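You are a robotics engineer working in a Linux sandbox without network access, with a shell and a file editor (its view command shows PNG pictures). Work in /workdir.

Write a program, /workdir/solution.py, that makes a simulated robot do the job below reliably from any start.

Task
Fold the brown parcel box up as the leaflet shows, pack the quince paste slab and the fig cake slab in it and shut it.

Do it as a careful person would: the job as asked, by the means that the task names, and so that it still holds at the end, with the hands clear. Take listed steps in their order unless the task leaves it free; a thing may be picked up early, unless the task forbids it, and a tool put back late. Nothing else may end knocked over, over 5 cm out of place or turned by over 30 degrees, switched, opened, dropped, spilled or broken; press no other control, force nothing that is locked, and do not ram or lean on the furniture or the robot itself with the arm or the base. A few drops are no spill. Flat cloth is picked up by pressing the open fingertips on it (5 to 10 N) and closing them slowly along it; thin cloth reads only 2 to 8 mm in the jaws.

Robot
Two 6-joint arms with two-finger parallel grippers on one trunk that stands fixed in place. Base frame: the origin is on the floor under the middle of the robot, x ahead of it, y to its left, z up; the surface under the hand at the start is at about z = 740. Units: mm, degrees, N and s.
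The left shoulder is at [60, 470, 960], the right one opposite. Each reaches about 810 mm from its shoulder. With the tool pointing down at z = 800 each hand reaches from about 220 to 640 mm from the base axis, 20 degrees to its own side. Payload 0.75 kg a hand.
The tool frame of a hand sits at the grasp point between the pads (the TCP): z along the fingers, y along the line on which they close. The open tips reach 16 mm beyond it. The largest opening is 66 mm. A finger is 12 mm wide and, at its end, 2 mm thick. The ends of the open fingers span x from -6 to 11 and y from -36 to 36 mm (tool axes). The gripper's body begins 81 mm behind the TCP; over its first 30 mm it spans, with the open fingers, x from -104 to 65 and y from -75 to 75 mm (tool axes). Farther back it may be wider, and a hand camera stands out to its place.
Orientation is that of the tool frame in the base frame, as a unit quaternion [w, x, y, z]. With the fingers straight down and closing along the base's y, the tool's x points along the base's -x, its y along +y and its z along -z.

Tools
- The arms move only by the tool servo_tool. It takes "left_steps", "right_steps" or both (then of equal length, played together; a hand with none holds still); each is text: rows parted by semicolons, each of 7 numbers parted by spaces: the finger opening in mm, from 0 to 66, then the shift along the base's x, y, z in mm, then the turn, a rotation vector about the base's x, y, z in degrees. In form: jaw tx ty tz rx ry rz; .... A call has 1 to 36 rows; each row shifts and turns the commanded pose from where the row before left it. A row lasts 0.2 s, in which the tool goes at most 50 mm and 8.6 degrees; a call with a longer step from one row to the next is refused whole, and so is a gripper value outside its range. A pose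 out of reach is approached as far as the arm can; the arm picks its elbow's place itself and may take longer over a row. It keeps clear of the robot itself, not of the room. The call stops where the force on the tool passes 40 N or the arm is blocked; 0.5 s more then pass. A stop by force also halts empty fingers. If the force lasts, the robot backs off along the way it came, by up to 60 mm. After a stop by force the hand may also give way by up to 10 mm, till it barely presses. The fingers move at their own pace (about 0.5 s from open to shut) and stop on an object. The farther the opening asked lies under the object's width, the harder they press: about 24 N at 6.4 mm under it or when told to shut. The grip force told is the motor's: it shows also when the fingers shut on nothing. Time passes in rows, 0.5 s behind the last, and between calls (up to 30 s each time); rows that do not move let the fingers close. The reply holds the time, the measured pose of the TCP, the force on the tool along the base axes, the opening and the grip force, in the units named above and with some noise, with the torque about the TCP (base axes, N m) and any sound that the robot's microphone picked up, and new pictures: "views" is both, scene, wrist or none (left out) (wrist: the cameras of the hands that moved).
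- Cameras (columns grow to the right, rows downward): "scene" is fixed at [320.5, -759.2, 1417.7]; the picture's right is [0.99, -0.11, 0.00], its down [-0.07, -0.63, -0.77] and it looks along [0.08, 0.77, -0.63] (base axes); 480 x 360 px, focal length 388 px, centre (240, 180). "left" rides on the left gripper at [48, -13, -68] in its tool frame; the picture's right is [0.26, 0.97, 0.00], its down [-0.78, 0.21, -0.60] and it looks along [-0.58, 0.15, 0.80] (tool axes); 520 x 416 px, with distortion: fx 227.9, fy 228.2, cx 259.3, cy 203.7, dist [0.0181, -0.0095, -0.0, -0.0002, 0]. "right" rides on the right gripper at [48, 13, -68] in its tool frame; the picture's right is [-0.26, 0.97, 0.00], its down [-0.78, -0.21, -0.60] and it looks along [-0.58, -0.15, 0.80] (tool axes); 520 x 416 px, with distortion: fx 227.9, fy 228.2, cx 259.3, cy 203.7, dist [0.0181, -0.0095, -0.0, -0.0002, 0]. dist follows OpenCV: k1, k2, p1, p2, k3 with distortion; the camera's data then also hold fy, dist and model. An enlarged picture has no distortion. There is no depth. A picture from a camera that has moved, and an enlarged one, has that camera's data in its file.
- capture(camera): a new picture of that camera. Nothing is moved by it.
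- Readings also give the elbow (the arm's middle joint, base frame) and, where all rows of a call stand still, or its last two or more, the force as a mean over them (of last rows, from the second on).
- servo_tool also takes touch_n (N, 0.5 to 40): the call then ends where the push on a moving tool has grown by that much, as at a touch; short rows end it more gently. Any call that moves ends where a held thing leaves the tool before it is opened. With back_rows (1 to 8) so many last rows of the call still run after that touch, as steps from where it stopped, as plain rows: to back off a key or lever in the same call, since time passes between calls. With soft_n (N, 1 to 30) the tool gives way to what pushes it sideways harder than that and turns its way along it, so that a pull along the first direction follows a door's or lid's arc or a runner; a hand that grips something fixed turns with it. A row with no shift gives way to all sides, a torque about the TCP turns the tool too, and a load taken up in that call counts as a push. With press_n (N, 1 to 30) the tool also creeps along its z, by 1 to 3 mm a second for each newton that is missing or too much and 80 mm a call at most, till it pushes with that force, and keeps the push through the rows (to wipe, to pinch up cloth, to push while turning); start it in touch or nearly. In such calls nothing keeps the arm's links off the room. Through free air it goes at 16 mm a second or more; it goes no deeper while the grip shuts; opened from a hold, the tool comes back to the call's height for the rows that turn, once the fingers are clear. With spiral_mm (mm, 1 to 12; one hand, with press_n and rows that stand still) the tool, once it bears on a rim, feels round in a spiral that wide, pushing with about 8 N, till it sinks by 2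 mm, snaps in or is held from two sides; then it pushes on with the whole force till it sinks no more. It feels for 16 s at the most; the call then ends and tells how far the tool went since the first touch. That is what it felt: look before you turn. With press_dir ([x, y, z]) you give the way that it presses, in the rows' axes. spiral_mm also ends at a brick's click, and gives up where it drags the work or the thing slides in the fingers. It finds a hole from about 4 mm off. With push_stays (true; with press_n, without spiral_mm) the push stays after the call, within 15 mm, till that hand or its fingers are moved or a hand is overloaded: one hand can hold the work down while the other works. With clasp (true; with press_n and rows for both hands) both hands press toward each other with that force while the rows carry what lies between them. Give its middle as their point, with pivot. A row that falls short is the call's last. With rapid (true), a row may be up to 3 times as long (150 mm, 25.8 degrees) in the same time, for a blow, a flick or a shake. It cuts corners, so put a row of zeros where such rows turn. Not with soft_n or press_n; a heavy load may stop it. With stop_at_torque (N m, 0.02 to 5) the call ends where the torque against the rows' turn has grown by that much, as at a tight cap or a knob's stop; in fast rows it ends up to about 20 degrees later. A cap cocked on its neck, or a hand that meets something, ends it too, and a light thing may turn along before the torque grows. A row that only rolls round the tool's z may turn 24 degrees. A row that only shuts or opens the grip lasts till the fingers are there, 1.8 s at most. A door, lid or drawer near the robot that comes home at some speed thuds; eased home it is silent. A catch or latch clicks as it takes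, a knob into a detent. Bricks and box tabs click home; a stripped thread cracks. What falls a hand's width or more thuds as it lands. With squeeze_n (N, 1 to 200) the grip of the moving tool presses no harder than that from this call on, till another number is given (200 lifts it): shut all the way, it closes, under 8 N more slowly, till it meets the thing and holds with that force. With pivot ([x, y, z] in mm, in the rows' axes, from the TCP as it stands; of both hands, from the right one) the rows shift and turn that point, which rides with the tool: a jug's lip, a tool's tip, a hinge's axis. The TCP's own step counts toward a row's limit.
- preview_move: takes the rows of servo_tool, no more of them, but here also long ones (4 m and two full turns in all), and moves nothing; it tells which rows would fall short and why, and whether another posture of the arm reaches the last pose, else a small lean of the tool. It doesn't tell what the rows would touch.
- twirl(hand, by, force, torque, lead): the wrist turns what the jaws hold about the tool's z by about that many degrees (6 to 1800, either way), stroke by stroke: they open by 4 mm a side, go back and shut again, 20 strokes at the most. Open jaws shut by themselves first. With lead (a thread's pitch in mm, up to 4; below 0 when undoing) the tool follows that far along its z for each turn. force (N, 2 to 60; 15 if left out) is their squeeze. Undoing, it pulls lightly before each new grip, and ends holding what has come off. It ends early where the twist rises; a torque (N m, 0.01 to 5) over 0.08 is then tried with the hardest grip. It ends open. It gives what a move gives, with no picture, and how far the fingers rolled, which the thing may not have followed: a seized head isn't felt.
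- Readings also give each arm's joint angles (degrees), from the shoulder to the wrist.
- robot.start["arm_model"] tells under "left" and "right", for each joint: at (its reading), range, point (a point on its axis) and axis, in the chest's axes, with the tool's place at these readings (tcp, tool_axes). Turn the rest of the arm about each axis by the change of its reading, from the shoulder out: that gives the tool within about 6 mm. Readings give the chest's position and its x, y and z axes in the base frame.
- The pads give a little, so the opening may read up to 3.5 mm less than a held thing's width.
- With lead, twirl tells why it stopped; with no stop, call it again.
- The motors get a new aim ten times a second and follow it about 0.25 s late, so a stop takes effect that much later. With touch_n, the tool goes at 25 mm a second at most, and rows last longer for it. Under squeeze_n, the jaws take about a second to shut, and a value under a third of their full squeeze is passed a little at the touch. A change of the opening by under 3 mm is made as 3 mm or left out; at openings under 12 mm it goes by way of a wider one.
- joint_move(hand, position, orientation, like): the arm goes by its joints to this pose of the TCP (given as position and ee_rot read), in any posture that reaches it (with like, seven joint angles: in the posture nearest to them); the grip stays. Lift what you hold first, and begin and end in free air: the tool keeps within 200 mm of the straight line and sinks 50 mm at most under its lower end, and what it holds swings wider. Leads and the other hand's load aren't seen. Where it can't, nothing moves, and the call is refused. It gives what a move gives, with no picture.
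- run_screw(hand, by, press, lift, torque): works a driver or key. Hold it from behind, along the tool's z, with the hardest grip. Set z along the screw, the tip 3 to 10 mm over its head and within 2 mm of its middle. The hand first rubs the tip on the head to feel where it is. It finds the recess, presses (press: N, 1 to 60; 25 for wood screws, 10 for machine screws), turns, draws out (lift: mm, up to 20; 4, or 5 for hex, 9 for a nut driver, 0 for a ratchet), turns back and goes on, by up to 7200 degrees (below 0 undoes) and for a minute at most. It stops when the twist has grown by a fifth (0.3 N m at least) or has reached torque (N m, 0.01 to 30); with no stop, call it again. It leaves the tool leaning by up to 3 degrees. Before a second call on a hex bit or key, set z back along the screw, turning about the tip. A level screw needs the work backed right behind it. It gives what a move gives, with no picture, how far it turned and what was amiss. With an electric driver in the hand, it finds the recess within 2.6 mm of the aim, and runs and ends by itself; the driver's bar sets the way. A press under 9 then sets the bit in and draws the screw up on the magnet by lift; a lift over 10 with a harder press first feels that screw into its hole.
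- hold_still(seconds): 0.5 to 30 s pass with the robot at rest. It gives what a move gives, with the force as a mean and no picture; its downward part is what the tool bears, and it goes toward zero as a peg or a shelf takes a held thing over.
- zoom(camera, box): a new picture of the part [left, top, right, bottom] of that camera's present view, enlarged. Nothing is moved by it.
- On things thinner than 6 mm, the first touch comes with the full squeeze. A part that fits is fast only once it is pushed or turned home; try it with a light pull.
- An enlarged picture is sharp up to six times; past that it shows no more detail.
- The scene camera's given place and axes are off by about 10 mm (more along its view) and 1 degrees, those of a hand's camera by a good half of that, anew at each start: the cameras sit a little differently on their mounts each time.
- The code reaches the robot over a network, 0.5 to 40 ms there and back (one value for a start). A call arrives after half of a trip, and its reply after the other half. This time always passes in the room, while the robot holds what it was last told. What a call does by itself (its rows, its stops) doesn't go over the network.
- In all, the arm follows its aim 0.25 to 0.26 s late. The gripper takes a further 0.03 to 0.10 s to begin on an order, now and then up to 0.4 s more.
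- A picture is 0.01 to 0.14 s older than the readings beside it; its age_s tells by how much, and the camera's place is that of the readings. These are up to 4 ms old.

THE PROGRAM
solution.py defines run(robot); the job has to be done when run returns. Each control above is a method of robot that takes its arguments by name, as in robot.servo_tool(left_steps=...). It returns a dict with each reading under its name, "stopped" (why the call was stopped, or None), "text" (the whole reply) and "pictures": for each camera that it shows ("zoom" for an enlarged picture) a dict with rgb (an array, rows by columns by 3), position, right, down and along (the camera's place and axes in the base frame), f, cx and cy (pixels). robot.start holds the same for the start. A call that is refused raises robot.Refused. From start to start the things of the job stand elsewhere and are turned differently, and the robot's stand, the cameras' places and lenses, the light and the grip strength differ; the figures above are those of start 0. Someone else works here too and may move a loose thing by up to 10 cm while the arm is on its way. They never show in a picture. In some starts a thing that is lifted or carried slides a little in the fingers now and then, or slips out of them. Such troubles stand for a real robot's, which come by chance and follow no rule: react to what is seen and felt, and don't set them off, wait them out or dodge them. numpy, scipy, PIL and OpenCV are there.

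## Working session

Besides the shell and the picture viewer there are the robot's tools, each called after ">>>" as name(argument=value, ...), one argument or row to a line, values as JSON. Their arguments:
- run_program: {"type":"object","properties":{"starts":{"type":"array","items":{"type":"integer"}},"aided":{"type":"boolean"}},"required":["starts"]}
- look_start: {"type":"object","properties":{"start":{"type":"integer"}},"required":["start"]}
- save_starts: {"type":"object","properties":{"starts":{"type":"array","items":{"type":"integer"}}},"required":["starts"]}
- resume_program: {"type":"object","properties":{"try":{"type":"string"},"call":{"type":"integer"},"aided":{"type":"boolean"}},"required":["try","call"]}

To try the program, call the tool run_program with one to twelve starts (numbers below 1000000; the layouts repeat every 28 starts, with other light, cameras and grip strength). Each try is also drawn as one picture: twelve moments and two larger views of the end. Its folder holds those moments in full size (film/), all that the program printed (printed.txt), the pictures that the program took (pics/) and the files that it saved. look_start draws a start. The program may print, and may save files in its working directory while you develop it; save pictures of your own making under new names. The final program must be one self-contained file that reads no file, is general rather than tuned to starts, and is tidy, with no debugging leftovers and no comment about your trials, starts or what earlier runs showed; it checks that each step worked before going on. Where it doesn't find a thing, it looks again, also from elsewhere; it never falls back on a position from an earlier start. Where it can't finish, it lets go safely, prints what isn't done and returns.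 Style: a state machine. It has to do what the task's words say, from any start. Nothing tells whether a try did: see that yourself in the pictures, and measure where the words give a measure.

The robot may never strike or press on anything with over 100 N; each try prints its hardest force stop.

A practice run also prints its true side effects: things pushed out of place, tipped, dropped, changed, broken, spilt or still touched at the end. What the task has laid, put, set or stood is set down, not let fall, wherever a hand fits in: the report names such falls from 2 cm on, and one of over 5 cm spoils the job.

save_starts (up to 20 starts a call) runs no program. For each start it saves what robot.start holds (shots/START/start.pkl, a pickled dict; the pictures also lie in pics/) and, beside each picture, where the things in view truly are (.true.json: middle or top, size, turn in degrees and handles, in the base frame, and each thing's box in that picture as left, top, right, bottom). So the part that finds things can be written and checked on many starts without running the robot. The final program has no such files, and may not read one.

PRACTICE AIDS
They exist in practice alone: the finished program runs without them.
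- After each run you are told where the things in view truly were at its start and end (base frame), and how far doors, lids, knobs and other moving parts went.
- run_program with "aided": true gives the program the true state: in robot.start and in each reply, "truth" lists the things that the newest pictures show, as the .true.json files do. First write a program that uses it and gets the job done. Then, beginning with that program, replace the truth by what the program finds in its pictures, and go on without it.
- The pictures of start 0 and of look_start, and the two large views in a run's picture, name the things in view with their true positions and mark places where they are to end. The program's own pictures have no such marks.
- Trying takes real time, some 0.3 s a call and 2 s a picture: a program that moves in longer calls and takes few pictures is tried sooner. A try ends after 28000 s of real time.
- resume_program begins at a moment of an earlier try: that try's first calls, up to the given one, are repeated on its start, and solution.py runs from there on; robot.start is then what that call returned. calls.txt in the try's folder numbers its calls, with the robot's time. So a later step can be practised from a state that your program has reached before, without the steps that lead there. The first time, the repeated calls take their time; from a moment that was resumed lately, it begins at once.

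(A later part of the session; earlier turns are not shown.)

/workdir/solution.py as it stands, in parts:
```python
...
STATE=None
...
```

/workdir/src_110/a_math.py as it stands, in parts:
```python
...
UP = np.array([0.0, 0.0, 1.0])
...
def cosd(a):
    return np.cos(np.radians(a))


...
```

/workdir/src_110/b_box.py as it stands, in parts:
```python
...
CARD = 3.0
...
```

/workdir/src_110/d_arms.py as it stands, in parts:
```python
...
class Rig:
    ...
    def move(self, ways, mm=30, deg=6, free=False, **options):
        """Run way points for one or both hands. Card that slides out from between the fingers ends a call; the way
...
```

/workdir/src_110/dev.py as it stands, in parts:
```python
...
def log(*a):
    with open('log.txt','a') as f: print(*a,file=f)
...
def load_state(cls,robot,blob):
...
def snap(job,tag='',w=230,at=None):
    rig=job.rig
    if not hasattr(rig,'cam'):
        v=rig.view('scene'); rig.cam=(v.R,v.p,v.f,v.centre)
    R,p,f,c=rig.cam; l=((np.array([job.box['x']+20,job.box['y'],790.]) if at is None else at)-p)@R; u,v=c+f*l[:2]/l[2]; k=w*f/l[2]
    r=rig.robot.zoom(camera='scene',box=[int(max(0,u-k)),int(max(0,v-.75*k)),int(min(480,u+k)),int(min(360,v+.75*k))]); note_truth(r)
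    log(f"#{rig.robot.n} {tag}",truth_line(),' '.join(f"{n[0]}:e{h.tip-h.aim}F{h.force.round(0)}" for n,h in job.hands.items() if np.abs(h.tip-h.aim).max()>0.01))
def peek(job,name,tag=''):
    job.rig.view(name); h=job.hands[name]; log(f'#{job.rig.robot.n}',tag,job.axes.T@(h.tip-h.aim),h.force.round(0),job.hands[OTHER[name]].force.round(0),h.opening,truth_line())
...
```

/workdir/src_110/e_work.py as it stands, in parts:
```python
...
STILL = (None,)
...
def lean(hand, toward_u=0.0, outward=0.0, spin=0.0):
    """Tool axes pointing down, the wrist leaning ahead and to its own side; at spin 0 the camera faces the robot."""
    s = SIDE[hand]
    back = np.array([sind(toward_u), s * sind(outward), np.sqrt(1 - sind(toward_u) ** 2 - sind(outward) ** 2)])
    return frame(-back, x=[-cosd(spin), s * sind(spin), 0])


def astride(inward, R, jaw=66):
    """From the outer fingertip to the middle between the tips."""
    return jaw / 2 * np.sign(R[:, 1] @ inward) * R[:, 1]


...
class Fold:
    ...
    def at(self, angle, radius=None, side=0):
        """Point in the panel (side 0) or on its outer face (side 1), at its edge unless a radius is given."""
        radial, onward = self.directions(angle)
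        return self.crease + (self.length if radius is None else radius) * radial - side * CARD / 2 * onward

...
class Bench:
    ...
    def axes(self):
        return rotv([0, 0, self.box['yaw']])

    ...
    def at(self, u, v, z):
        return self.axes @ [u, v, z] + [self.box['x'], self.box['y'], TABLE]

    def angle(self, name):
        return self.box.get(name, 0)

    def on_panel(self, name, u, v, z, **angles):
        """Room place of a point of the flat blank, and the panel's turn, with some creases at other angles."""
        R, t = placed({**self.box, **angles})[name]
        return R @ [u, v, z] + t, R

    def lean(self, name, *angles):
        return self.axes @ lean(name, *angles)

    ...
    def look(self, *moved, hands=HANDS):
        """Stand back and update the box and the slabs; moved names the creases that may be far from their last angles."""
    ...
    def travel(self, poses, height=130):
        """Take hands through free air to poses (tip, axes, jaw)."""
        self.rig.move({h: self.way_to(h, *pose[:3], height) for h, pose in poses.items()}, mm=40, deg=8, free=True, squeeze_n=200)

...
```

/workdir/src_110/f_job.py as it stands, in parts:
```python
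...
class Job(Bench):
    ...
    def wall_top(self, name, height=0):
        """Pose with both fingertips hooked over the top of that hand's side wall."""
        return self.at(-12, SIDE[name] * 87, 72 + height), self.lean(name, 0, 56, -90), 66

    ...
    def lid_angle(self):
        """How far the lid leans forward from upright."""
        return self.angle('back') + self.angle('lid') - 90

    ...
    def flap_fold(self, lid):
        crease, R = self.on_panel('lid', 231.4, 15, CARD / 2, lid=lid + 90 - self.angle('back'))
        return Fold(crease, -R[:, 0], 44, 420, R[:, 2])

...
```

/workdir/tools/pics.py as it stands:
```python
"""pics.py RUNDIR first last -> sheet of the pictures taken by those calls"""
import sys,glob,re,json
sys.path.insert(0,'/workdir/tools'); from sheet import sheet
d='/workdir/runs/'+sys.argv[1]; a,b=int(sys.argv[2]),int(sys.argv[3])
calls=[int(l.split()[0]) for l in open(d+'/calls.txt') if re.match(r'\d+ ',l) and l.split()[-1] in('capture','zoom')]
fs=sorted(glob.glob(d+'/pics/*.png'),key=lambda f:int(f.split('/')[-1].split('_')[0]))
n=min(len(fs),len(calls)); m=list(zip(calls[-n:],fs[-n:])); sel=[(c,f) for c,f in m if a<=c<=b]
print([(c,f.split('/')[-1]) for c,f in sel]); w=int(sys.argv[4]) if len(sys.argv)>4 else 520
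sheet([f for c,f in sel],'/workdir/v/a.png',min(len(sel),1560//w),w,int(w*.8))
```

```bash
cd /workdir && cat src/d_arms.py src/dev.py
```

```text
# ---------------------------------------------------------------- moving

JOINTS = [0, 1, 3, 4, 5, 6]
DEAD_BAND = np.array([0.18, 1.05, 0.47, 0.15, 0.25, 0.1])  # degrees that friction keeps each joint behind its aim
STIFFNESS = np.array([2200, 3200, 5000, 1200, 5000, 300.0])  # N mm for each degree off the aim


class Hitch(Exception):
    """A step could not be carried through."""


class Arm:
    """Kinematics of one arm from the robot's own model."""

    def __init__(self, model, chest):
        self.at = np.array(model['at'])[JOINTS]
        self.range = np.array(model['range'])[JOINTS]
        self.points = np.array(model['point'])[JOINTS] + chest
        self.axes = np.array([unit(model['axis'][i]) for i in JOINTS])
        self.tcp = np.array(model['tcp']) + chest
        self.tool = nearest_rotation(np.array(model['tool_axes']).T)

    def forward(self, q, jacobian=False):
        R, t, axes, points = np.eye(3), np.zeros(3), [], []
        for axis, point, turn in zip(self.axes, self.points, q - self.at):
            axes.append(R @ axis)
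            points.append(R @ point + t)
            Q = rotv(axis * turn)
            R, t = R @ Q, R @ (point - Q @ point) + t
        p, R = R @ self.tcp + t, R @ self.tool
        if not jacobian:
            return p, R
        return p, R, np.hstack([np.radians(np.cross(axes, p - np.array(points))), axes]).T

    def inverse(self, p, R, q):
        weight = np.array([1, 1, 1, 3, 3, 3.0])
        for _ in range(60):
            now, axes, J = self.forward(q, True)
            error = np.r_[p - now, log_rot(R @ axes.T)] * weight
            if np.linalg.norm(error) < 0.02:
                break
            J = J * weight[:, None]
            step = np.linalg.solve(J.T @ J + 0.01 * np.eye(6), J.T @ error)
            q = np.clip(q + step * min(1, 15 / np.abs(step).max()), self.range[:, 0], self.range[:, 1])
        return q, np.linalg.norm(error)


class Hand:
    """One hand. Poses are those of the point midway between the fingertips, corrected by the calibration:
    tip and axes are where it is, aim and R where it was last sent."""

    def __init__(self, name, start):
        self.name = name
        self.arm = Arm(start['arm_model'][name], np.array(start['chest position'], float))
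        self.offset, self.mount = np.zeros(6), np.zeros(6)
        self.lag = np.zeros(6)
        self.jaw = min(66, round(start[name + '_opening']))
        self.read(start)
        self.sync()

    def read(self, reply):
        self.told = (np.array(reply[self.name + '_position'], float), quat_rot(reply[self.name + '_ee_rot']))
        self.joints = self.arm.inverse(*self.told, np.array(reply[self.name + '_joint angles'])[JOINTS])[0]
        p, self.axes = self.arm.forward(self.joints + self.offset)
        self.tip = p + self.axes @ TIP
        self.force = np.array(reply[self.name + '_ft_force'])
        self.opening = reply[self.name + '_opening']

    @property
    def holds(self):
        return self.jaw == 0 and self.opening > 1

    def sync(self):
        """Take the place where the hand has come to rest as its aim."""
        self.q, self.aim, self.R = self.joints, self.tip, self.axes
        self.push = np.zeros(3)
        self.command = self.arm.forward(self.q + self.lag)

    def path(self, way, mm, deg):
        """Cut way points (tip, axes, jaw, push; None keeps the last) into steps of at most mm, deg and 3 N."""
        last, steps = (self.aim, self.R, self.jaw, self.push), []
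        for point in way:
            p, R, _, force = last
            last = q, Q, jaw, push = [old if new is None else new for old, new in zip(last, (*point, None, None, None))]
            turn = log_rot(Q @ R.T)
            n = int(np.ceil(max(1, np.linalg.norm(q - p) / mm, np.linalg.norm(turn) / deg, np.linalg.norm(push - force) / 3)))
            steps += [(p + (q - p) * i / n, rotv(turn * i / n) @ R, jaw, force + (push - force) * i / n)
                      for i in range(1, n + 1)]
        return steps

    def check_reach(self, steps):
        q = self.q + self.offset
        for tip, R, _, _ in steps:
            q, miss = self.arm.inverse(tip - R @ TIP, R, q)
        if miss > 30:
            raise Hitch(f'the {self.name} arm cannot reach {tip.round()}')

    def rows(self, steps):
        """Servo rows for the steps. Each joint is led by as much as it gives under the push that the fingertips are
        to exert, and by its dead band in the way that it last turned."""
        rows = []
        for tip, R, jaw, push in steps:
            q, miss = self.arm.inverse(tip - R @ TIP, R, self.q + self.offset)
            J = self.arm.forward(q, True)[2]
            lead = (np.degrees(J[:3].T @ push) + J[3:].T @ np.cross(R @ TIP, push)) / STIFFNESS
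            q = q - self.offset
            watch(self, q, miss, tip)  # DEV
            self.lag = np.clip(self.lag + (q - self.q) * DEAD_BAND / 0.08, -DEAD_BAND, DEAD_BAND)
            p, Q = self.arm.forward(q + lead + self.lag)
            shift, turn = p - self.command[0], log_rot(Q @ self.command[1].T)
            part = 1 / max(1, np.linalg.norm(shift) / 49, np.linalg.norm(turn) / 8.5)
            rows.append(' '.join(f'{value:.3f}' for value in (np.clip(jaw, 0, 66), *(part * shift), *(part * turn))))
            self.command = (self.command[0] + part * shift, rotv(part * turn) @ self.command[1])
            self.q, self.aim, self.R, self.jaw, self.push = q, tip, R, jaw, push
        return ';'.join(rows)

    def camera_pose(self, view, offset, mount):
        p, R = self.arm.forward(view.joints + offset)
        return R @ rotv(mount[3:]) @ view.in_tool[0], p + R @ (view.in_tool[1] + mount[:3])


class Rig:
    """Both hands and the cameras."""

    def __init__(self, robot):
        self.robot = robot
        self.reply = robot.start
        self.hands = {name: Hand(name, robot.start) for name in HANDS}
        self.gains = {camera: white_balance(picture['rgb']) for camera, picture in robot.start['pictures'].items()}
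        self.first_scene, self.scene_shift = robot.start['pictures']['scene'], np.zeros(6)

    def take(self, reply):
        self.reply = reply
        for hand in self.hands.values():
            hand.read(reply)

    def move(self, ways, mm=30, deg=6, free=False, **options):
        """Run way points for one or both hands. Card that slides out from between the fingers ends a call; the way
        is then taken up again. Any other stop is a hitch."""
        paths = {name: self.hands[name].path(way, mm, deg) for name, way in ways.items()}
        count = max(len(path) for path in paths.values())
        for name, path in paths.items():
            self.hands[name].check_reach(path)
            path += [path[-1]] * (count - len(path))
        done = 0
        while done < count:
            rows = {name + '_steps': self.hands[name].rows(path[done:done + 36]) for name, path in paths.items()}
            self.take(self.robot.servo_tool(**rows, **options))
            remark(self)  # DEV
            stop = self.reply['stopped']
            if not stop:
                done += 36
                continue
            self.take(self.robot.hold_still(seconds=0.5))
            for name, hand in self.hands.items():
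                if name not in paths and hand.push.any():
                    paths[name] = [(hand.aim, hand.R, hand.jaw, hand.push)] * count
                hand.lag = np.zeros(6)
                hand.sync()
            row = re.search(r'row (\d+)', stop)
            if 'left the tool' not in stop or not row:
                raise Hitch(stop)
            done += max(1, int(row.group(1)) - 1)
        if free:
            for name in ways:
                self.hands[name].sync()

    def view(self, camera, picture=None):
        """A view from that camera, placed by the calibration."""
        if picture is None:
            reply = self.robot.capture(camera=camera)
            note_truth(reply)  # DEV
            picture = reply['pictures'][camera]
        view = View(picture, camera, self.gains[camera])
        if camera in HANDS:
            p, R = self.hands[camera].told
            view.joints, view.in_tool = self.hands[camera].joints, (R.T @ view.R, R.T @ (view.p - p))
        return self.place(view)

    def place(self, view):
        if view.camera in HANDS:
            hand = self.hands[view.camera]
            view.R, view.p = hand.camera_pose(view, hand.offset, hand.mount)
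        else:
            view.R, view.p = rotv(self.scene_shift[3:]) @ view.told[0], view.told[1] + self.scene_shift[:3]
        return view

    def close_view(self, point, radius):
        """An enlarged view from the scene camera of the room round a point."""
        whole = self.view('scene', self.first_scene)
        size = np.array(whole.rgb.shape[1::-1])
        centre, depth = whole.project(point)
        half = np.minimum(radius * whole.f / depth * np.array([1, 0.75]), size / 2)
        centre = np.clip(centre, half, size - half)
        reply = self.robot.zoom(camera='scene', box=[int(value) for value in (*(centre - half), *(centre + half))])
        note_truth(reply)  # DEV
        return self.view('scene', reply['pictures']['zoom'])

    def calibrate(self, box, views):
        """Find joint offsets, camera mounts and the blank's place from views already matched to the blank.

        Returns the blank's place and the worst view's median misfit in pixels."""
        arm_sigma = [1, 0.5, 0.5, 2, 2, 2] + [6] * 3 + [0.5] * 3
        sigma = np.array([50, 50, 20] + arm_sigma * 2 + [12] * 3 + [1] * 3)

        def state(x):
            return {'x': box['x'] + x[0], 'y': box['y'] + x[1], 'yaw': box['yaw'] + x[2]}

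        def misfits(x):
            places, out = placed(state(x)), []
            for v in views:
                if v.camera in HANDS:
                    own = x[3 + 12 * HANDS.index(v.camera):]
                    pose = self.hands[v.camera].camera_pose(v, own[:6], own[6:12])
                else:
                    pose = rotv(x[30:33]) @ v.told[0], v.told[1] + x[27:30]
                out.append(v.misfit(places, v.matches, pose))
            return out

        x = np.zeros(len(sigma))
        for width in (8, 2, 0.8):
            x, _ = robust_step(lambda x: np.concatenate(misfits(x)), x, sigma, width)
        for i, hand in enumerate(self.hands.values()):
            hand.offset, hand.mount = x[3 + 12 * i:][:6], x[9 + 12 * i:][:6]
            hand.read(self.reply)
            hand.sync()
        self.scene_shift = x[27:33]
        return state(x), max(np.median(np.abs(m)) for m in misfits(x))


import pickle, base64, sys
np.set_printoptions(precision=1,suppress=True,linewidth=220)
def log(*a):
    with open('log.txt','a') as f: print(*a,file=f)
STOP=None; MAXTRY=9
def begin(robot):
    return load_state(Job,robot,STATE) if STATE else new_job(robot)
def enter(job,state,tried):
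    save_state(job,state.goal.replace(' ','_')); log(f'== #{job.rig.robot.n} t={job.rig.reply["t"]:.0f}',state.goal,tried[state.goal])
    return state.goal==STOP or (tried[state.goal]>MAXTRY and 'way' not in state.goal and not(state.goal=='back wall creased' and tried[state.goal]<4))
TRUTH={}; WHERE={}; FRESH={}; SAID={}
RENAME={'front wall':'front','back wall':'back','tuck flap':'flap'}
def tname(n):
    n=n.replace('brown parcel box ','').replace('brown parcel ','').replace('lid wing','wing').replace('wall top','top').replace('outer wall','outer').replace('inner wall','inner')
    return RENAME.get(n,n)
def note_truth(reply):
    d={tname(t['name']):t for t in reply.get('truth',[])}; FRESH.update(d); TRUTH.update(d)
    for k in ('box',*SLABS):
        if k in d:
            c=np.array(d[k]['centre'])
            if k in WHERE and np.linalg.norm(c-WHERE[k])>15: log('   MOVED',k[:3],WHERE[k].astype(int),c.astype(int),d[k]['yaw'],d[k]['tilt'])
            WHERE[k]=c
def short(n): return ''.join(w[0] for w in n.split()) if ' ' in n else n
def truth_line():
    if 'box' not in TRUTH: return ''
    b=TRUTH['box']; s=f"T[{b['centre'][0]:.0f},{b['centre'][1]:.0f},{b['centre'][2]:.0f} y{b['yaw']+90:.0f} t{b['tilt']:.0f}] "+' '.join(f"{short(n)}={t['now']:.0f}" for n,t in sorted(FRESH.items()) if 'now' in t and abs(t['now']-SAID.get(n,0))>2)
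    SAID.update({n:t['now'] for n,t in FRESH.items() if 'now' in t and abs(t['now']-SAID.get(n,0))>2})
    s+=inside(); FRESH.clear(); return s
def inside():
    b=TRUTH['box']; s=''
    for k in SLABS:
        if k in FRESH and 'box' in FRESH:
            u,v,z=rotv([0,0,b['yaw']+90]).T@(np.array(FRESH[k]['centre'])-b['centre'])
            if abs(u)<60 and abs(v)<90: s+=f" {k[0]}({u:.1f},{v:.0f},{(FRESH[k]['yaw']-b['yaw'])%180-90:.0f})"
    return s
def true_box():
    b=TRUTH['box']; return {'base':b['tilt'],'x':b['centre'][0],'y':b['centre'][1],'yaw':b['yaw']+90,**{n:t['now'] for n,t in TRUTH.items() if 'now' in t}}
WARNED={}; LOG=[]
def watch(hand,q,miss,tip):
    if miss>1: kind='REACH'
    elif np.abs(q-hand.q).max()>25 or abs(q[4])<11: kind='SINGULAR'
    else: return
    if not WARNED.get((kind,hand.name)): log(kind,hand.name,tip,round(miss,1),q.round(0))
    WARNED[kind,hand.name]=True
def remark(rig):
    WARNED.clear(); note_truth(rig.reply)
    known=('t','text','pictures','stopped','truth','arm_model','chest position','chest axes','stops so far')
    own=('position','ee_rot','ft_force','torque','opening','gripper_force','joint angles','elbow','still pressing with','mean force')
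    extra=[f'{k}={v}' for k,v in rig.reply.items() if k not in known and k.split('_',1)[-1] not in own and not k.startswith('stop') and 'joints allow' not in k]
    for n,h in rig.hands.items():
        if np.linalg.norm(h.force)>31: log(f'HIGH#{rig.robot.n}',n,h.force.round(0),h.push.round(0),h.tip.round(0),sys._getframe(2).f_code.co_name,sys._getframe(3).f_code.co_name)
    if extra or rig.reply['stopped']: log(f'NOTE#{rig.robot.n}',(rig.reply['stopped'] or '')[:90],[e[:150] for e in extra])
def overlay(v,S,k=2):
    im=cv2.resize(v.rgb,None,fx=k,fy=k,interpolation=cv2.INTER_CUBIC); T=placed(S)
    for n in NAMES:
        xy,z=v.project(outline(T,n,3))
        if z.min()>10: cv2.polylines(im,[np.round(((xy+.5)*k-.5)*8).astype(np.int32)],True,(0,255,0),1,cv2.LINE_AA,3)
    if hasattr(v,'matches'):
        for p in v.matches[2]: cv2.circle(im,tuple(np.round((p+.5)*k-.5).astype(int)),1,(255,0,255),-1)
    return im
class Counted:
    """Counts the robot calls, so that a saved state can be paired with a call number."""
    def __init__(s,robot,n=0): s._r=robot; s.n=n
    def __getattr__(s,k):
        a=getattr(s._r,k)
        if k in('start','Refused'): return a
        def f(*x,**kw):
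            s.n+=1; return a(*x,**kw)
        return f
def save_state(job,tag):
    rig=job.rig; r,rep=rig.robot,rig.reply; rig.robot=None; rig.reply=None
    d={k:v for k,v in job.__dict__.items() if k not in('rig','hands','robot')}
    hands={n:{k:v for k,v in h.__dict__.items() if k!='arm'} for n,h in rig.hands.items()}
    arms={n:h.arm.__dict__ for n,h in rig.hands.items()}
    pickle.dump((d,hands,arms,{k:v for k,v in rig.__dict__.items() if k not in('hands','robot','reply')},dict(TRUTH),r.n),open(f'state_{r.n}_{tag}.pkl','wb'))
    rig.robot,rig.reply=r,rep
def load_state(cls,robot,blob):
    d,hands,arms,rigd,T,n=pickle.loads(base64.b64decode(blob)); TRUTH.update(T)
    job=cls.__new__(cls); job.pressed=False; job.__dict__.update(d); rig=Rig.__new__(Rig); rig.__dict__.update(rigd); rig.robot=Counted(robot,n); rig.reply=robot.start; rig.hands={}
    for name in HANDS:
        h=Hand.__new__(Hand); h.push,h.lead=np.zeros(3),np.zeros(6); h.__dict__.update(hands[name]); h.arm=Arm.__new__(Arm); h.arm.__dict__.update(arms[name]); rig.hands[name]=h
    job.rig=rig; job.hands=rig.hands
    for h in rig.hands.values(): h.read(robot.start)
    return job

def snap(job,tag='',w=230,at=None):
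    rig=job.rig
    if not hasattr(rig,'cam'):
        v=rig.view('scene'); rig.cam=(v.R,v.p,v.f,v.centre)
    R,p,f,c=rig.cam; l=((np.array([job.box['x']+20,job.box['y'],790.]) if at is None else at)-p)@R; u,v=c+f*l[:2]/l[2]; k=w*f/l[2]
    r=rig.robot.zoom(camera='scene',box=[int(max(0,u-k)),int(max(0,v-.75*k)),int(min(480,u+k)),int(min(360,v+.75*k))]); note_truth(r)
    log(f"#{rig.robot.n} {tag}",truth_line(),' '.join(f"{n[0]}:e{h.tip-h.aim}F{h.force.round(0)}" for n,h in job.hands.items() if np.abs(h.tip-h.aim).max()>0.01))
def peek(job,name,tag=''):
    job.rig.view(name); h=job.hands[name]; log(f'#{job.rig.robot.n}',tag,job.axes.T@(h.tip-h.aim),h.force.round(0),job.hands[OTHER[name]].force.round(0),h.opening,truth_line())
def closeup(job,name,at,w=30,tag=''):
    rig=job.rig; v=rig.view(name); (u,w_),z=v.project(np.array(at)); k=w*v.f/z
    r=rig.robot.zoom(camera=name,box=[int(max(0,u-k)),int(max(0,w_-.8*k)),int(min(520,u+k)),int(min(416,w_+.8*k))]); note_truth(r)
    log(f'#{rig.robot.n} zoom',tag,truth_line())
def report(job,views,spread,count):
    T=true_box() if 'box' in TRUTH else {}; b=job.box
    def one(k):
        t=f'/{T[k]:.1f}' if k in T and (k in FRESH or k in('x','y','yaw')) else ''
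        return f"{short(k)}={b[k]:.1f}{t}"+(f'~{spread[k]:.0f}' if spread[k]>1.5 else '')
    extra=' '.join(f"{short(n)}:{t['now']:.0f}" for n,t in sorted(FRESH.items()) if 'now' in t and abs(t['now'])>3 and n not in spread)
    log(f'  look#{job.rig.robot.n}',count,' '.join(one(k) for k in spread if k in('x','y','yaw') or abs(b[k]-SAID.get(k,0))>2.5 or (k in FRESH and abs(b[k]-T[k])>6)),extra,inside()); SAID.update({k:b[k] for k in spread}); FRESH.clear()
    ims=[cv2.resize(overlay(v,b),(800,640 if v.camera in HANDS else 600),interpolation=cv2.INTER_AREA) for v in views]
    cv2.imwrite(f'o{job.rig.robot.n:03d}.jpg',np.hstack([np.pad(i,((0,640-len(i)),(0,0),(0,0))) for i in ims])[...,::-1])
def new_job(robot):
    note_truth(robot.start); return Job(Counted(robot))
def truth(job):
    job.rig.view('left'); job.rig.view('right'); job.rig.view('scene'); job.box=true_box(); job.box['x']+=2; log('  truth',truth_line())
```

```bash
cd /workdir && python3 tools/pics.py 110_start59 391 404 620; ls runs/110_start59/ | head -60; grep -h "fork\| 60 \|pressed" runs/110_*/log.txt | cut -c1-200
```

```text
[(391, '437_zoom.png'), (395, '441_zoom.png'), (397, '443_zoom.png'), (399, '445_zoom.png'), (402, '448_left.png'), (403, '449_right.png'), (404, '450_zoom.png')]
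calls.txt
film
film.png
log.txt
o016.jpg
o033.jpg
o050.jpg
o057.jpg
o064.jpg
o083.jpg
o102.jpg
o116.jpg
o130.jpg
o136.jpg
o150.jpg
o163.jpg
o191.jpg
o200.jpg
o212.jpg
o223.jpg
o227.jpg
o231.jpg
o237.jpg
o258.jpg
o267.jpg
o279.jpg
o298.jpg
o318.jpg
o338.jpg
o366.jpg
o373.jpg
o391.jpg
o404.jpg
o417.jpg
o430.jpg
pics
printed.txt
solution.py
state_0_box_found.pkl
state_102_back_wall_creased.pkl
state_116_back_wall_creased.pkl
state_130_front_wall_creased.pkl
state_150_front_wall_up.pkl
state_163_front_ears_in.pkl
state_16_quince_paste_slab_out_of_the_way.pkl
state_191_left_side_locked.pkl
state_258_right_side_locked.pkl
state_298_quince_paste_slab_packed.pkl
state_318_fig_cake_slab_packed.pkl
state_338_wings_in.pkl
state_33_fig_cake_slab_out_of_the_way.pkl
state_366_flap_bent.pkl
state_391_lid_shut.pkl
state_404_lid_shut.pkl
state_417_lid_shut.pkl
state_430_lid_shut.pkl
state_50_left_back_ear_in.pkl
state_83_right_back_ear_in.pkl
#390 fork T[341,-122,742 y2 t0] flap=115 lbe=90 li=84 lt=95 lw=100 lid=7 q(8.3,37,0) f(1.7,-36,-2) l:e[-0.9 -0.2 -0.1]F[  6. -10.   2.] r:e[-6.1  0.1 -3.8]F[5. 7. 9.]
#392 60 T[343,-127,741 y2 t0] flap=107 lid=71 rfe=90 q(7.3,38,0) f(1.7,-36,-2) l:e[-1.  -0.2 -0.1]F[ 6. -9.  3.] r:e[ -4.7  -5.8 -13.2]F[-1.  2.  6.]
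#394 pressed T[342,-127,741 y2 t0] flap=88 lid=91 q(7.3,38,1) f(1.7,-36,-2) l:e[-1.  -0.2 -0.1]F[ 6. -9.  3.] r:e[ 1.  -4.9 -1.7]F[ 1. -0. 27.]
#384 fork T[328,-115,741 y2 t0] flap=115 front=90 li=85 lt=94 lw=98 lid=4 rt=87 rw=94 q(9.2,35,1) f(2.8,-34,-2) l:e[-0.1  0.  -0. ]F[ 6. -9.  1.] r:e[-2.5 -0.7 -2.4]F[5. 7. 7.]
#386 60 T[331,-117,741 y2 t0] flap=108 lid=67 rfe=90 q(8.2,35,1) f(1.8,-35,-2) l:e[-0.2  0.  -0. ]F[ 5. -9.  1.] r:e[-3.9 -5.3 -9.7]F[-1.  2.  5.]
#390 pressed T[330,-117,741 y2 t0] flap=88 lid=91 q(8.2,35,1) f(2.8,-35,-2) l:e[-0.  -0.  -0.1]F[ 4. -6.  3.] r:e[-2.3 -5.4 -3.3]F[-0. -3. 24.]
#420 fork T[332,-123,741 y0 t0] flap=115 front=90 li=85 lt=94 lw=99 lid=4 rt=84 q(9.0,33,1) f(3.0,-38,-1) l:e[-0.1 -0.   0. ]F[  6. -10.   2.] r:e[-3.3 -0.2 -2.7]F[5. 4. 7.]
#422 60 T[334,-124,741 y0 t0] flap=106 lid=67 ri=95 q(9.0,32,1) f(3.0,-39,-1) l:e[-0.2 -0.   0. ]F[  6. -10.   1.] r:e[ -4.8  -5.1 -10.3]F[-2.  1.  4.]
#426 pressed T[334,-124,741 y1 t0] flap=88 lid=92 q(8.6,32,0) f(1.3,-39,-2) r:e[-1.  -4.7 -4. ]F[-0.  0. 20.]
#398 fork T[345,-120,741 y3 t0] flap=115 li=85 lt=95 lw=100 lid=3 q(6.8,35,0) f(3.1,-37,-2) l:e[-0.2 -0.   0.1]F[ 7. -9.  2.] r:e[-1.3 -0.1 -0.8]F[8. 7. 5.]
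#400 60 T[350,-121,741 y3 t0] back=91 flap=105 lid=63 rfe=90 q(5.9,36,0) f(1.1,-37,-1) l:e[-0.2  0.   0.1]F[ 7. -9.  1.] r:e[-4.8 -5.4 -2.9]F[1. 2. 3.]
#402 pressed T[347,-121,741 y4 t0] flap=88 lid=91 q(6.5,36,0) f(1.5,-36,-2) l:e[-0.2  0.   0.1]F[ 6. -9.  2.] r:e[-3.6 -6.3 -4.4]F[2. 2. 5.]
#383 fork T[343,-115,742 y0 t0] flap=115 li=86 lt=95 lw=98 lid=5 q(10.0,34,1) f(3.0,-36,-1) l:e[-0.  -0.1 -0. ]F[ 6. -9.  1.] r:e[-2.8 -0.8 -3.1]F[6. 6. 5.]
#385 60 T[344,-116,741 y1 t0] flap=106 lid=64 rfe=90 q(10.6,34,0) f(2.4,-37,-2) l:e[-0.1 -0.1 -0. ]F[ 6. -8.  1.] r:e[-4.5 -5.7 -6. ]F[-1.  1.  5.]
#389 pressed T[344,-116,741 y1 t0] flap=88 lid=92 q(10.6,34,0) f(1.4,-36,-2) l:e[ 0.   0.  -0.1]F[ 4. -6.  4.] r:e[-1.9 -4.7 -4.2]F[-0. -2. 23.]
#388 fork T[345,-126,741 y3 t0] flap=115 li=86 lt=94 lw=101 lid=4 rbe=90 rt=90 q(9.7,33,0) f(2.2,-35,-3) l:e[-0.2 -0.1  0. ]F[  6. -11.   1.] r:e[-3.  -0.3 -1.5]F[6. 7. 8.]
#390 60 T[350,-129,741 y3 t0] flap=107 lid=66 rfe=90 q(8.7,33,0) f(1.2,-35,-2) l:e[-0.2 -0.1  0. ]F[  7. -10.   1.] r:e[-3.2 -5.6 -7.8]F[1. 4. 5.]
#394 pressed T[344,-129,741 y4 t0] flap=88 lid=91 q(9.3,32,0) f(2.5,-35,-2) r:e[-0.9 -5.2 -3.3]F[-2. -6. 19.]
#384 fork T[335,-122,741 y1 t0] flap=115 li=85 lt=94 lw=98 lid=3 rt=88 q(8.6,34,-1) f(1.4,-36,-2) l:e[-0.1 -0.1  0. ]F[ 6. -8.  2.] r:e[-2.7 -0.7 -3. ]F[5. 7. 6.]
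#386 60 T[339,-125,741 y2 t0] flap=107 lid=65 ri=91 q(8.2,35,-1) f(0.7,-36,-3) l:e[-0.2 -0.1  0.1]F[ 6. -9.  1.] r:e[-3.6 -5.4 -7.5]F[-1.  1.  5.]
#390 pressed T[333,-124,741 y2 t0] flap=88 lid=91 q(9.2,34,0) f(1.7,-36,-2) l:e[-0.1 -0.   0. ]F[ 3. -4.  1.] r:e[-1.9 -4.1 -4. ]F[-2. -5. 20.]
#412 fork T[342,-119,742 y2 t1] flap=115 li=86 lt=94 lw=100 lid=7 rbe=90 ri=95 rt=84 q(7.3,36,1) f(3.7,-37,-1) l:e[-0.4  0.  -0. ]F[ 4. -8.  0.] r:e[-3.   0.3 -2.4]F[ 4.  4. 10.]
#414 60 T[345,-122,741 y3 t0] flap=105 lid=69 rfe=90 q(6.9,36,0) f(2.1,-37,-2) l:e[-0.4 -0.1  0.1]F[ 4. -6.  1.] r:e[ -3.5  -5.8 -10.3]F[-1.  3.  4.]
#418 pressed T[344,-122,741 y3 t0] flap=88 lid=92 q(7.9,36,1) f(2.1,-37,-2) r:e[-0.1 -3.9 -2.1]F[-1. -4. 22.]
#387 fork T[343,-117,742 y0 t0] flap=114 li=84 lt=95 lw=99 lid=3 rt=81 q(10.0,33,0) f(1.0,-37,-3) l:e[-0.2 -0.   0. ]F[  6. -10.   2.] r:e[-1.6 -0.1 -1.3]F[8. 8. 5.]
#389 60 T[348,-120,741 y0 t0] flap=106 front=90 lid=64 rfe=90 q(10.0,33,0) f(1.0,-38,-4) l:e[-0.3 -0.   0. ]F[ 6. -9.  2.] r:e[-2.7 -4.9 -3.9]F[-0.  2.  5.]
#391 pressed T[344,-120,741 y1 t0] flap=88 lid=91 q(10.6,33,0) f(1.4,-37,-4) l:e[-0.3 -0.   0. ]F[  7. -10.   2.] r:e[-1.7 -8.9 -3.3]F[ 0.  0. 11.]
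#395 fork T[348,-121,741 y-2 t0] flap=115 front=90 lfe=90 li=86 lt=94 lw=99 lid=10 q(-0.3,36,3) f(-1.7,-37,0) l:e[-0.2  0.  -0. ]F[ 4. -6.  0.] r:e[-1.3  0.3 -8.2]F[6. 7. 7.]
#397 60 T[348,-125,741 y-1 t0] flap=86 lid=74 q(-0.6,36,2) f(-3.3,-38,-1) l:e[-0.2  0.  -0. ]F[ 3. -5.  0.] r:e[ -4.7  -5.6 -16.2]F[0. 0. 4.]
#399 pressed T[348,-125,741 y-1 t0] flap=33 lid=87 q(-0.6,36,2) f(-3.3,-38,-1) l:e[-0.2  0.  -0. ]F[ 4. -6. -0.] r:e[ 4.6 -5.4  2. ]F[ -4. -10.  30.]
#408 fork T[364,-127,741 y-2 t0] back=90 flap=76 front=91 li=86 lt=94 lw=99 lid=65 q(-1.3,36,3) f(-3.6,-39,0) r:e[-4.5 -2.4 -8.4]F[-0.  2.  3.]
#410 60 T[364,-127,741 y-2 t0] flap=74 lid=72 q(-1.3,36,3) f(-3.6,-39,0) r:e[-4.3 -3.8 -9. ]F[0. 0. 3.]
#412 pressed T[364,-127,741 y-2 t0] flap=41 lid=87 q(-1.3,36,3) f(-3.6,-39,0) r:e[-0.2 -3.1  3.1]F[-2. -3. 21.]
#421 fork T[381,-129,741 y-2 t0] flap=77 front=91 li=86 lt=94 lw=99 lid=66 rt=83 q(-2.3,36,2) f(-4.6,-39,-1) l:e[ 0.  -0.  -0.1]F[1. 0. 4.] r:e[-3.5 -2.8 -8.9]F[0. 2. 4.]
#423 60 T[381,-129,741 y-2 t0] flap=74 lid=72 q(-2.3,36,2) f(-4.6,-39,-1) l:e[ 0.  -0.  -0.1]F[ 2. -1.  3.] r:e[-3.5 -3.3 -9.6]F[-1. -1.  2.]
#425 pressed T[381,-129,741 y-2 t0] flap=40 lid=87 q(-2.3,36,2) f(-4.6,-39,-1) l:e[ 0.  -0.  -0.1]F[ 1. -1.  3.] r:e[ 0.6 -2.6  3.2]F[-0. -2. 21.]
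#365 fork T[348,-112,742 y-3 t0] flap=115 lbe=90 lfe=90 li=85 lt=95 lw=99 lid=6 rt=90 rw=95 q(8.2,35,0) f(3.8,-35,-3) l:e[-0.2  0.  -0. ]F[ 6. -9.  1.] r:e[-2.7  0.2 -2.1]F[6. 7. 8.]
#367 60 T[351,-115,741 y-3 t0] flap=108 lid=67 q(8.1,36,0) f(2.8,-35,-3) l:e[-0.2 -0.1 -0. ]F[ 6. -9.  2.] r:e[ -3.1  -6.  -10.4]F[0. 4. 4.]
#371 pressed T[351,-115,741 y-3 t0] flap=88 lid=92 q(7.1,36,0) f(2.8,-35,-3) r:e[-1.4 -4.6 -3.8]F[-2. -2. 23.]
#379 fork T[339,-120,741 y0 t0] flap=115 front=90 lbe=90 li=85 lo=90 lt=94 lw=100 lid=6 q(6.0,35,0) f(2.0,-36,-3) l:e[-0.2 -0.1  0. ]F[ 6. -9.  0.] r:e[-3.9  0.4 -4.8]F[ 5.  5. 11.]
#381 60 T[343,-123,741 y0 t0] flap=108 lid=71 rfe=90 q(5.0,35,0) f(1.0,-36,-3) l:e[-0.3 -0.1  0. ]F[  6. -10.   2.] r:e[ -1.3  -4.  -15.3]F[1. 2. 6.]
#385 pressed T[342,-123,741 y0 t0] flap=88 lid=91 q(5.0,35,0) f(1.0,-36,-3) r:e[-1.4 -4.7 -2.9]F[-2. -4. 17.]
```

View /workdir/v/a.png

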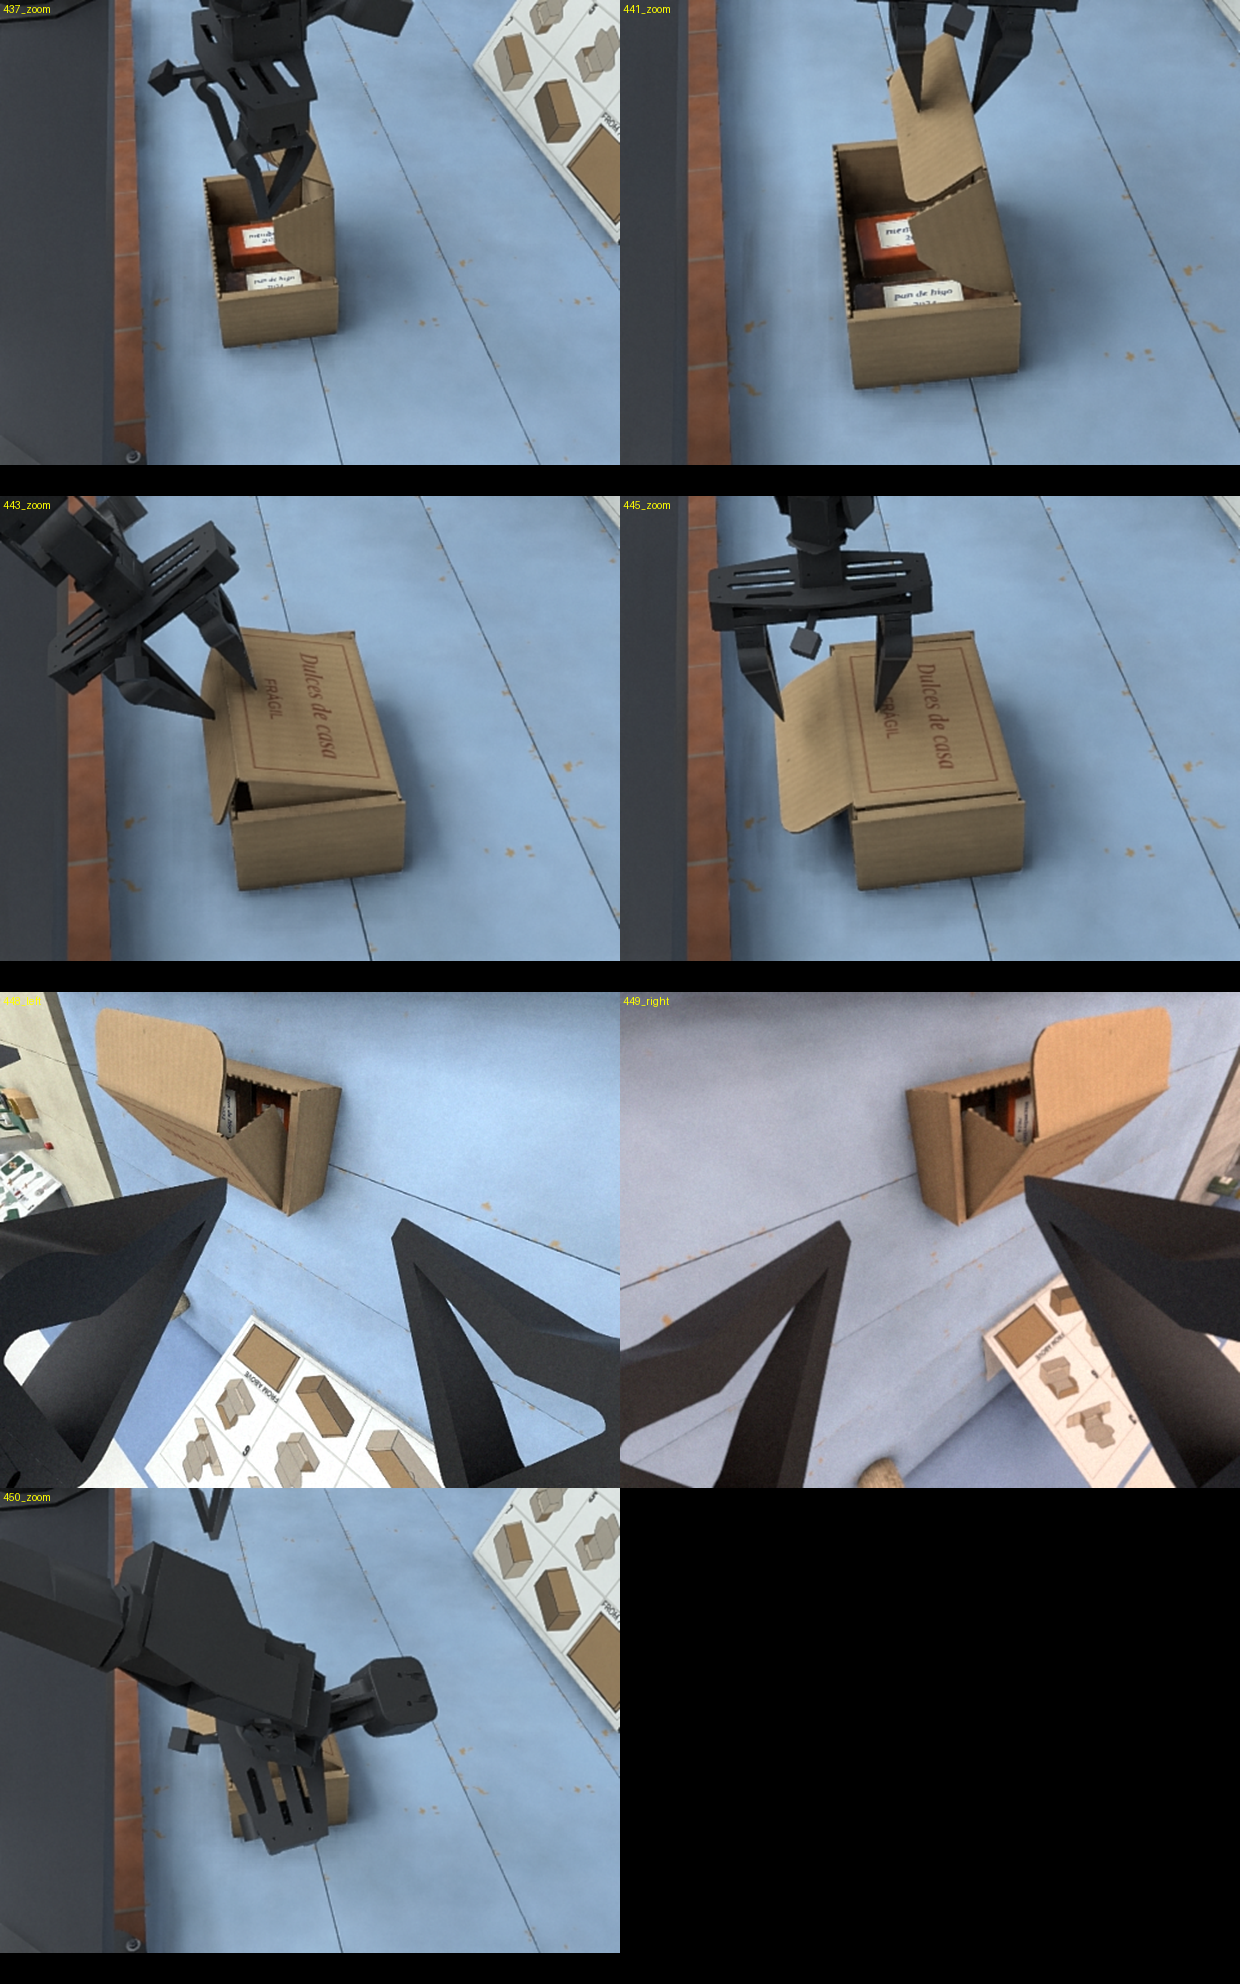

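```bash
cd /workdir && cat tools/build.py && ls *.py exp* 2>/dev/null | head -20; cat exp.py | head -40
```

```text
"""build.py [exp.py] [state.pkl]  -> solution.py (dev);  build.py final -> tidy solution.py"""
import sys,glob,base64
parts=sorted(glob.glob('/workdir/src/[a-y]_*.py'))
src=''.join(open(p).read() for p in parts); args=sys.argv[1:]
if args==['final']:
    src=''.join(l for l in src.splitlines(True) if not l.rstrip().endswith('# DEV'))
else:
    src=src.replace('    job = Job(robot)\n','    job = begin(robot)\n')+open('/workdir/src/dev.py').read()
    st=[a for a in args if a.endswith('.pkl')]
    src+='\nSTATE=%r\n'%(base64.b64encode(open(st[0],'rb').read()).decode() if st else None)
    for a in args:
        if a.endswith('.py'): src+=open(a).read()+'\n'
        elif '=' in a: src+=a+'\n'
open('/workdir/solution.py','w').write(src); compile(src,'solution.py','exec')
chain.py
exp.py
exp.py
exp2.py
exp2.py
exp_deaf.py
exp_deaf.py
exp_drag.py
exp_drag.py
exp_lock.py
exp_lock.py
kin.py
lib.py
lib0.py
model.py
solution.py
def say(job,tag):
    log(tag,' | '.join(f"{n[0]}:e{h.tip-h.aim}F{h.force.round(0)} dq{(h.joints-h.q).round(1)}" for n,h in job.hands.items()))
def drag2(self, goal, F, pullN):
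        start = dict(self.box)
        u = np.clip(122 * np.tan(np.radians(start['yaw'])), -42, 42)
        def spot(name, height=0):
            return self.at(SIDE[name] * u, SIDE[name] * (122 - abs(u) / 2), CARD + 0.5 + height), lean(name, 0, 3, 15), 0
        self.travel({h: spot(h, 14) for h in HANDS})
        self.rig.move({h: [spot(h), (None, None, None, -F * UP), STILL] for h in HANDS},mm=6); say(self,'pressed')
        ends = {h: spot(h)[0] for h in HANDS}
        for part in np.linspace(0, 1, 5)[1:]:
            self.box = {**start, **{key: start[key] + part * (goal[key] - start[key]) for key in goal}}
            ways={}
            for h in HANDS:
                pull, ends[h] = spot(h)[0] - ends[h], spot(h)[0]
                ways[h]=[(*spot(h), pullN * pull / max(np.linalg.norm(pull), 1) - F * UP)]
            self.rig.move(ways, mm=6); say(self,f'{part}')
        self.look()
def run(robot):
    job=load_state(Job,robot,STATE); log(job.box)
    drag2(job,{'x':285,'y':0,'yaw':0},7,2)
    drag2(job,{'x':285,'y':0,'yaw':0},14,4)
    drag2(job,{'x':380,'y':0,'yaw':0},14,4)
    drag2(job,{'x':285,'y':0,'yaw':0},14,4)
```

```bash
cd /workdir && cat > exp_lid.py <<'EOF'
HOLD=0; DRIFT=0; PUSH=[13,7]; RAD=0
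def shut_lid(self):
        rig, start = self.rig, self.lid_angle()
        def fork(lid, flap=115, away=0):
            fold, tilt = self.flap_fold(lid), np.interp(lid, [0, 60], [10, -36])
            R, front = self.lean('right', tilt, 0, 90), fold.at(flap, 37, 1)
            jaw = ((front - fold.crease) @ fold.up + CARD / 2) / cosd(lid + tilt) + np.interp(flap, [106, 115], [16, 0])
            return front - astride(fold.up, R, jaw) - away * R[:, 2], R, jaw, (70 - flap) / np.interp(lid, [5, 30], PUSH) * UP
        def press(lid, force):
            stage = lid if start < 58 else 90
            tilt, jaw = np.interp(stage, [62, 84], [-36, 2]), np.interp(stage, [70, 78], [38, 66])
            R, spot = self.lean('right', tilt, 0, 90), self.on_panel('lid', 201, 15, 0, lid=lid + 90 - self.angle('back'))[0]
            return spot + astride(-self.axes[:, 0], R, jaw), R, jaw, -force * UP
        log('start',start,self.box['x'],self.box['y'])
        if HOLD:
            def top(h): 
                p,R,j=self.wall_top('left',h); return p+self.axes@[0,6,0],R,j
            self.travel({'left': top(12)})
            rig.move({'left': [top(0), (None, None, None, -HOLD * UP), STILL]}, mm=5)
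            peek(self,'left','held')
        self.travel({'right': fork(start, 70, 35)}, 238)
        rig.move({'right': [fork(start, 70, 10), STILL]}, mm=8, free=True)
        for a in range(70, 116, 9):
            rig.move({'right': [fork(start, a),STILL]}, mm=8); snap(self,f'flap {a} jaw {self.hands["right"].opening}',170,self.at(10,0,90))
        for a in np.linspace(start, 60, 7)[1:]:
            rig.move({'right': [fork(a),STILL]},mm=10); snap(self,f'lid {a:.0f} jaw {self.hands["right"].opening}',170,self.at(10,0,90))
        rig.move({'right': [press(a, 6) for a in np.linspace(max(start, 62), 90, 15)] + [press(90, 9), STILL]})
        self.box.update(lid=180 - self.angle('back'), flap=90)
        snap(self, 'pressed'); peek(self,'left','held')
        self.look('lid')
def run(robot):
    job=load_state(Job,robot,STATE); shut_lid(job)
EOF
python3 tools/build.py runs/110_start59/state_391_lid_shut.pkl exp_lid.py
```

```text
(no output)
```

>>> resume_program(
  try="110_start59",
  call=391,
  aided=true,
)

```text
start 59: the program ran to its end; ended at 720 s after 36 calls; force stops 0; side effects: none; picture: runs/111_start59/film.png
truly, at the start (base frame, mm): brown parcel box middle [338.0, -7.0, 741.0], turned -56.0 degrees; quince paste slab middle [312.0, 343.0, 750.0], turned 80.0 degrees; brown parcel box inside top [342.0, -5.0, 743.0], turned -56.0 degrees; fig cake slab middle [529.0, -360.0, 750.0], turned -68.0 degrees; brown parcel box left back ear middle [345.0, 141.0, 741.0], turned to 0.0 degrees (shut 90.0, open 0.0); brown parcel box left outer wall middle [266.0, 102.0, 741.0], turned to -0.0 degrees (shut 90.0, open 0.0); brown parcel box left wall top middle [246.0, 132.0, 741.0], turned to 0.0 degrees (shut 90.0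, open 0.0); brown parcel box right front ear middle [331.0, -156.0, 741.0], turned to -0.0 degrees (shut 90.0, open 0.0); brown parcel box back wall middle [413.0, 42.0, 741.0], turned to -0.0 degrees (shut 90.0, open 0.0); brown parcel box left lid wing middle [424.0, 183.0, 741.0], turned to 0.0 degrees (shut 90.0, open 0.0); brown parcel box left inner wall middle [227.0, 161.0, 741.0], turned to 0.0 degrees (shut 90.0, open 0.0); brown parcel box right outer wall middle [411.0, -116.0, 741.0], turned to -0.0 degrees (shut 90.0, open 0.0); brown parcel box front wall middle [264.0, -56.0, 741.0], turned to 0.0 degrees (shut 90.0, open 0.0); brown parcel box lid middle [485.0, 90.0, 741.0], turned to -0.0 degrees (shut 90.0, open 0.0); brown parcel box right wall top middle [430.0, -146.0, 741.0], turned to 0.0 degrees (shut 90.0, open 0.0); brown parcel box left front ear middle [199.0, 45.0, 741.0], turned to -0.0 degrees (shut 90.0, open 0.0)
truly, at the end (base frame, mm): brown parcel box right wall top middle [342.0, -217.0, 807.0], turned to 83.0 degrees (shut 90.0, open 0.0); brown parcel box left wall top middle [342.0, -26.0, 806.0], turned to 93.7 degrees (shut 90.0, open 0.0); brown parcel box left outer wall middle [342.0, -23.0, 774.0], turned to 89.6 degrees (shut 90.0, open 0.0); brown parcel box right outer wall middle [342.0, -220.0, 774.0], turned to 89.6 degrees (shut 90.0, open 0.0); brown parcel box right lid wing middle [343.0, -208.0, 780.0], turned to 91.6 degrees (shut 90.0, open 0.0); brown parcel box right inner wall middle [342.0, -213.0, 775.0], turned to 96.3 degrees (shut 90.0, open 0.0); brown parcel box left inner wall middle [342.0, -30.0, 774.0], turned to 85.7 degrees (shut 90.0, open 0.0); brown parcel box left lid wing middle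 [343.0, -38.0, 780.0], turned to 99.1 degrees (shut 90.0, open 0.0); brown parcel box lid middle [342.0, -121.0, 804.0], turned to 91.4 degrees (shut 90.0, open 0.0); brown parcel box front wall middle [285.0, -122.0, 774.0], turned to 89.3 degrees (shut 90.0, open 0.0); brown parcel box tuck flap middle [288.0, -122.0, 773.0], turned to 88.2 degrees (shut 90.0, open 0.0); brown parcel box back wall middle [398.0, -121.0, 774.0], turned to 91.0 degrees (shut 90.0, open 0.0)
truly, parts that move: brown parcel box left back ear turns from 90 (shut) to 0 (open) degrees: 0 at the start, 0 to 172 on the way, 89.5 at the end; brown parcel box left outer wall turns from 90 (shut) to 0 (open) degrees: -0 at the start, -0 to 90.4 on the way, 89.6 at the end; brown parcel box left wall top turns from 90 (shut) to 0 (open) degrees: 0 at the start, 0 to 98.1 on the way, 93.7 at the end; brown parcel box right front ear turns from 90 (shut) to 0 (open) degrees: -0 at the start, -19 to 172 on the way, 89.5 at the end; brown parcel box back wall turns from 90 (shut) to 0 (open) degrees: -0 at the start, -0 to 92.4 on the way, 91 at the end; brown parcel box left lid wing turns from 90 (shut) to 0 (open) degrees: 0 at the start, 0 to 172 on the way, 99.1 at the end; brown parcel box left inner wall turns from 90 (shut) to 0 (open) degrees: 0 at the start, 0 to 109.1 on the way, 85.7 at the end; brown parcel box right outer wall turns from 90 (shut) to 0 (open) degrees: -0 at the start, -2.2 to 90.4 on the way, 89.6 at the end
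```

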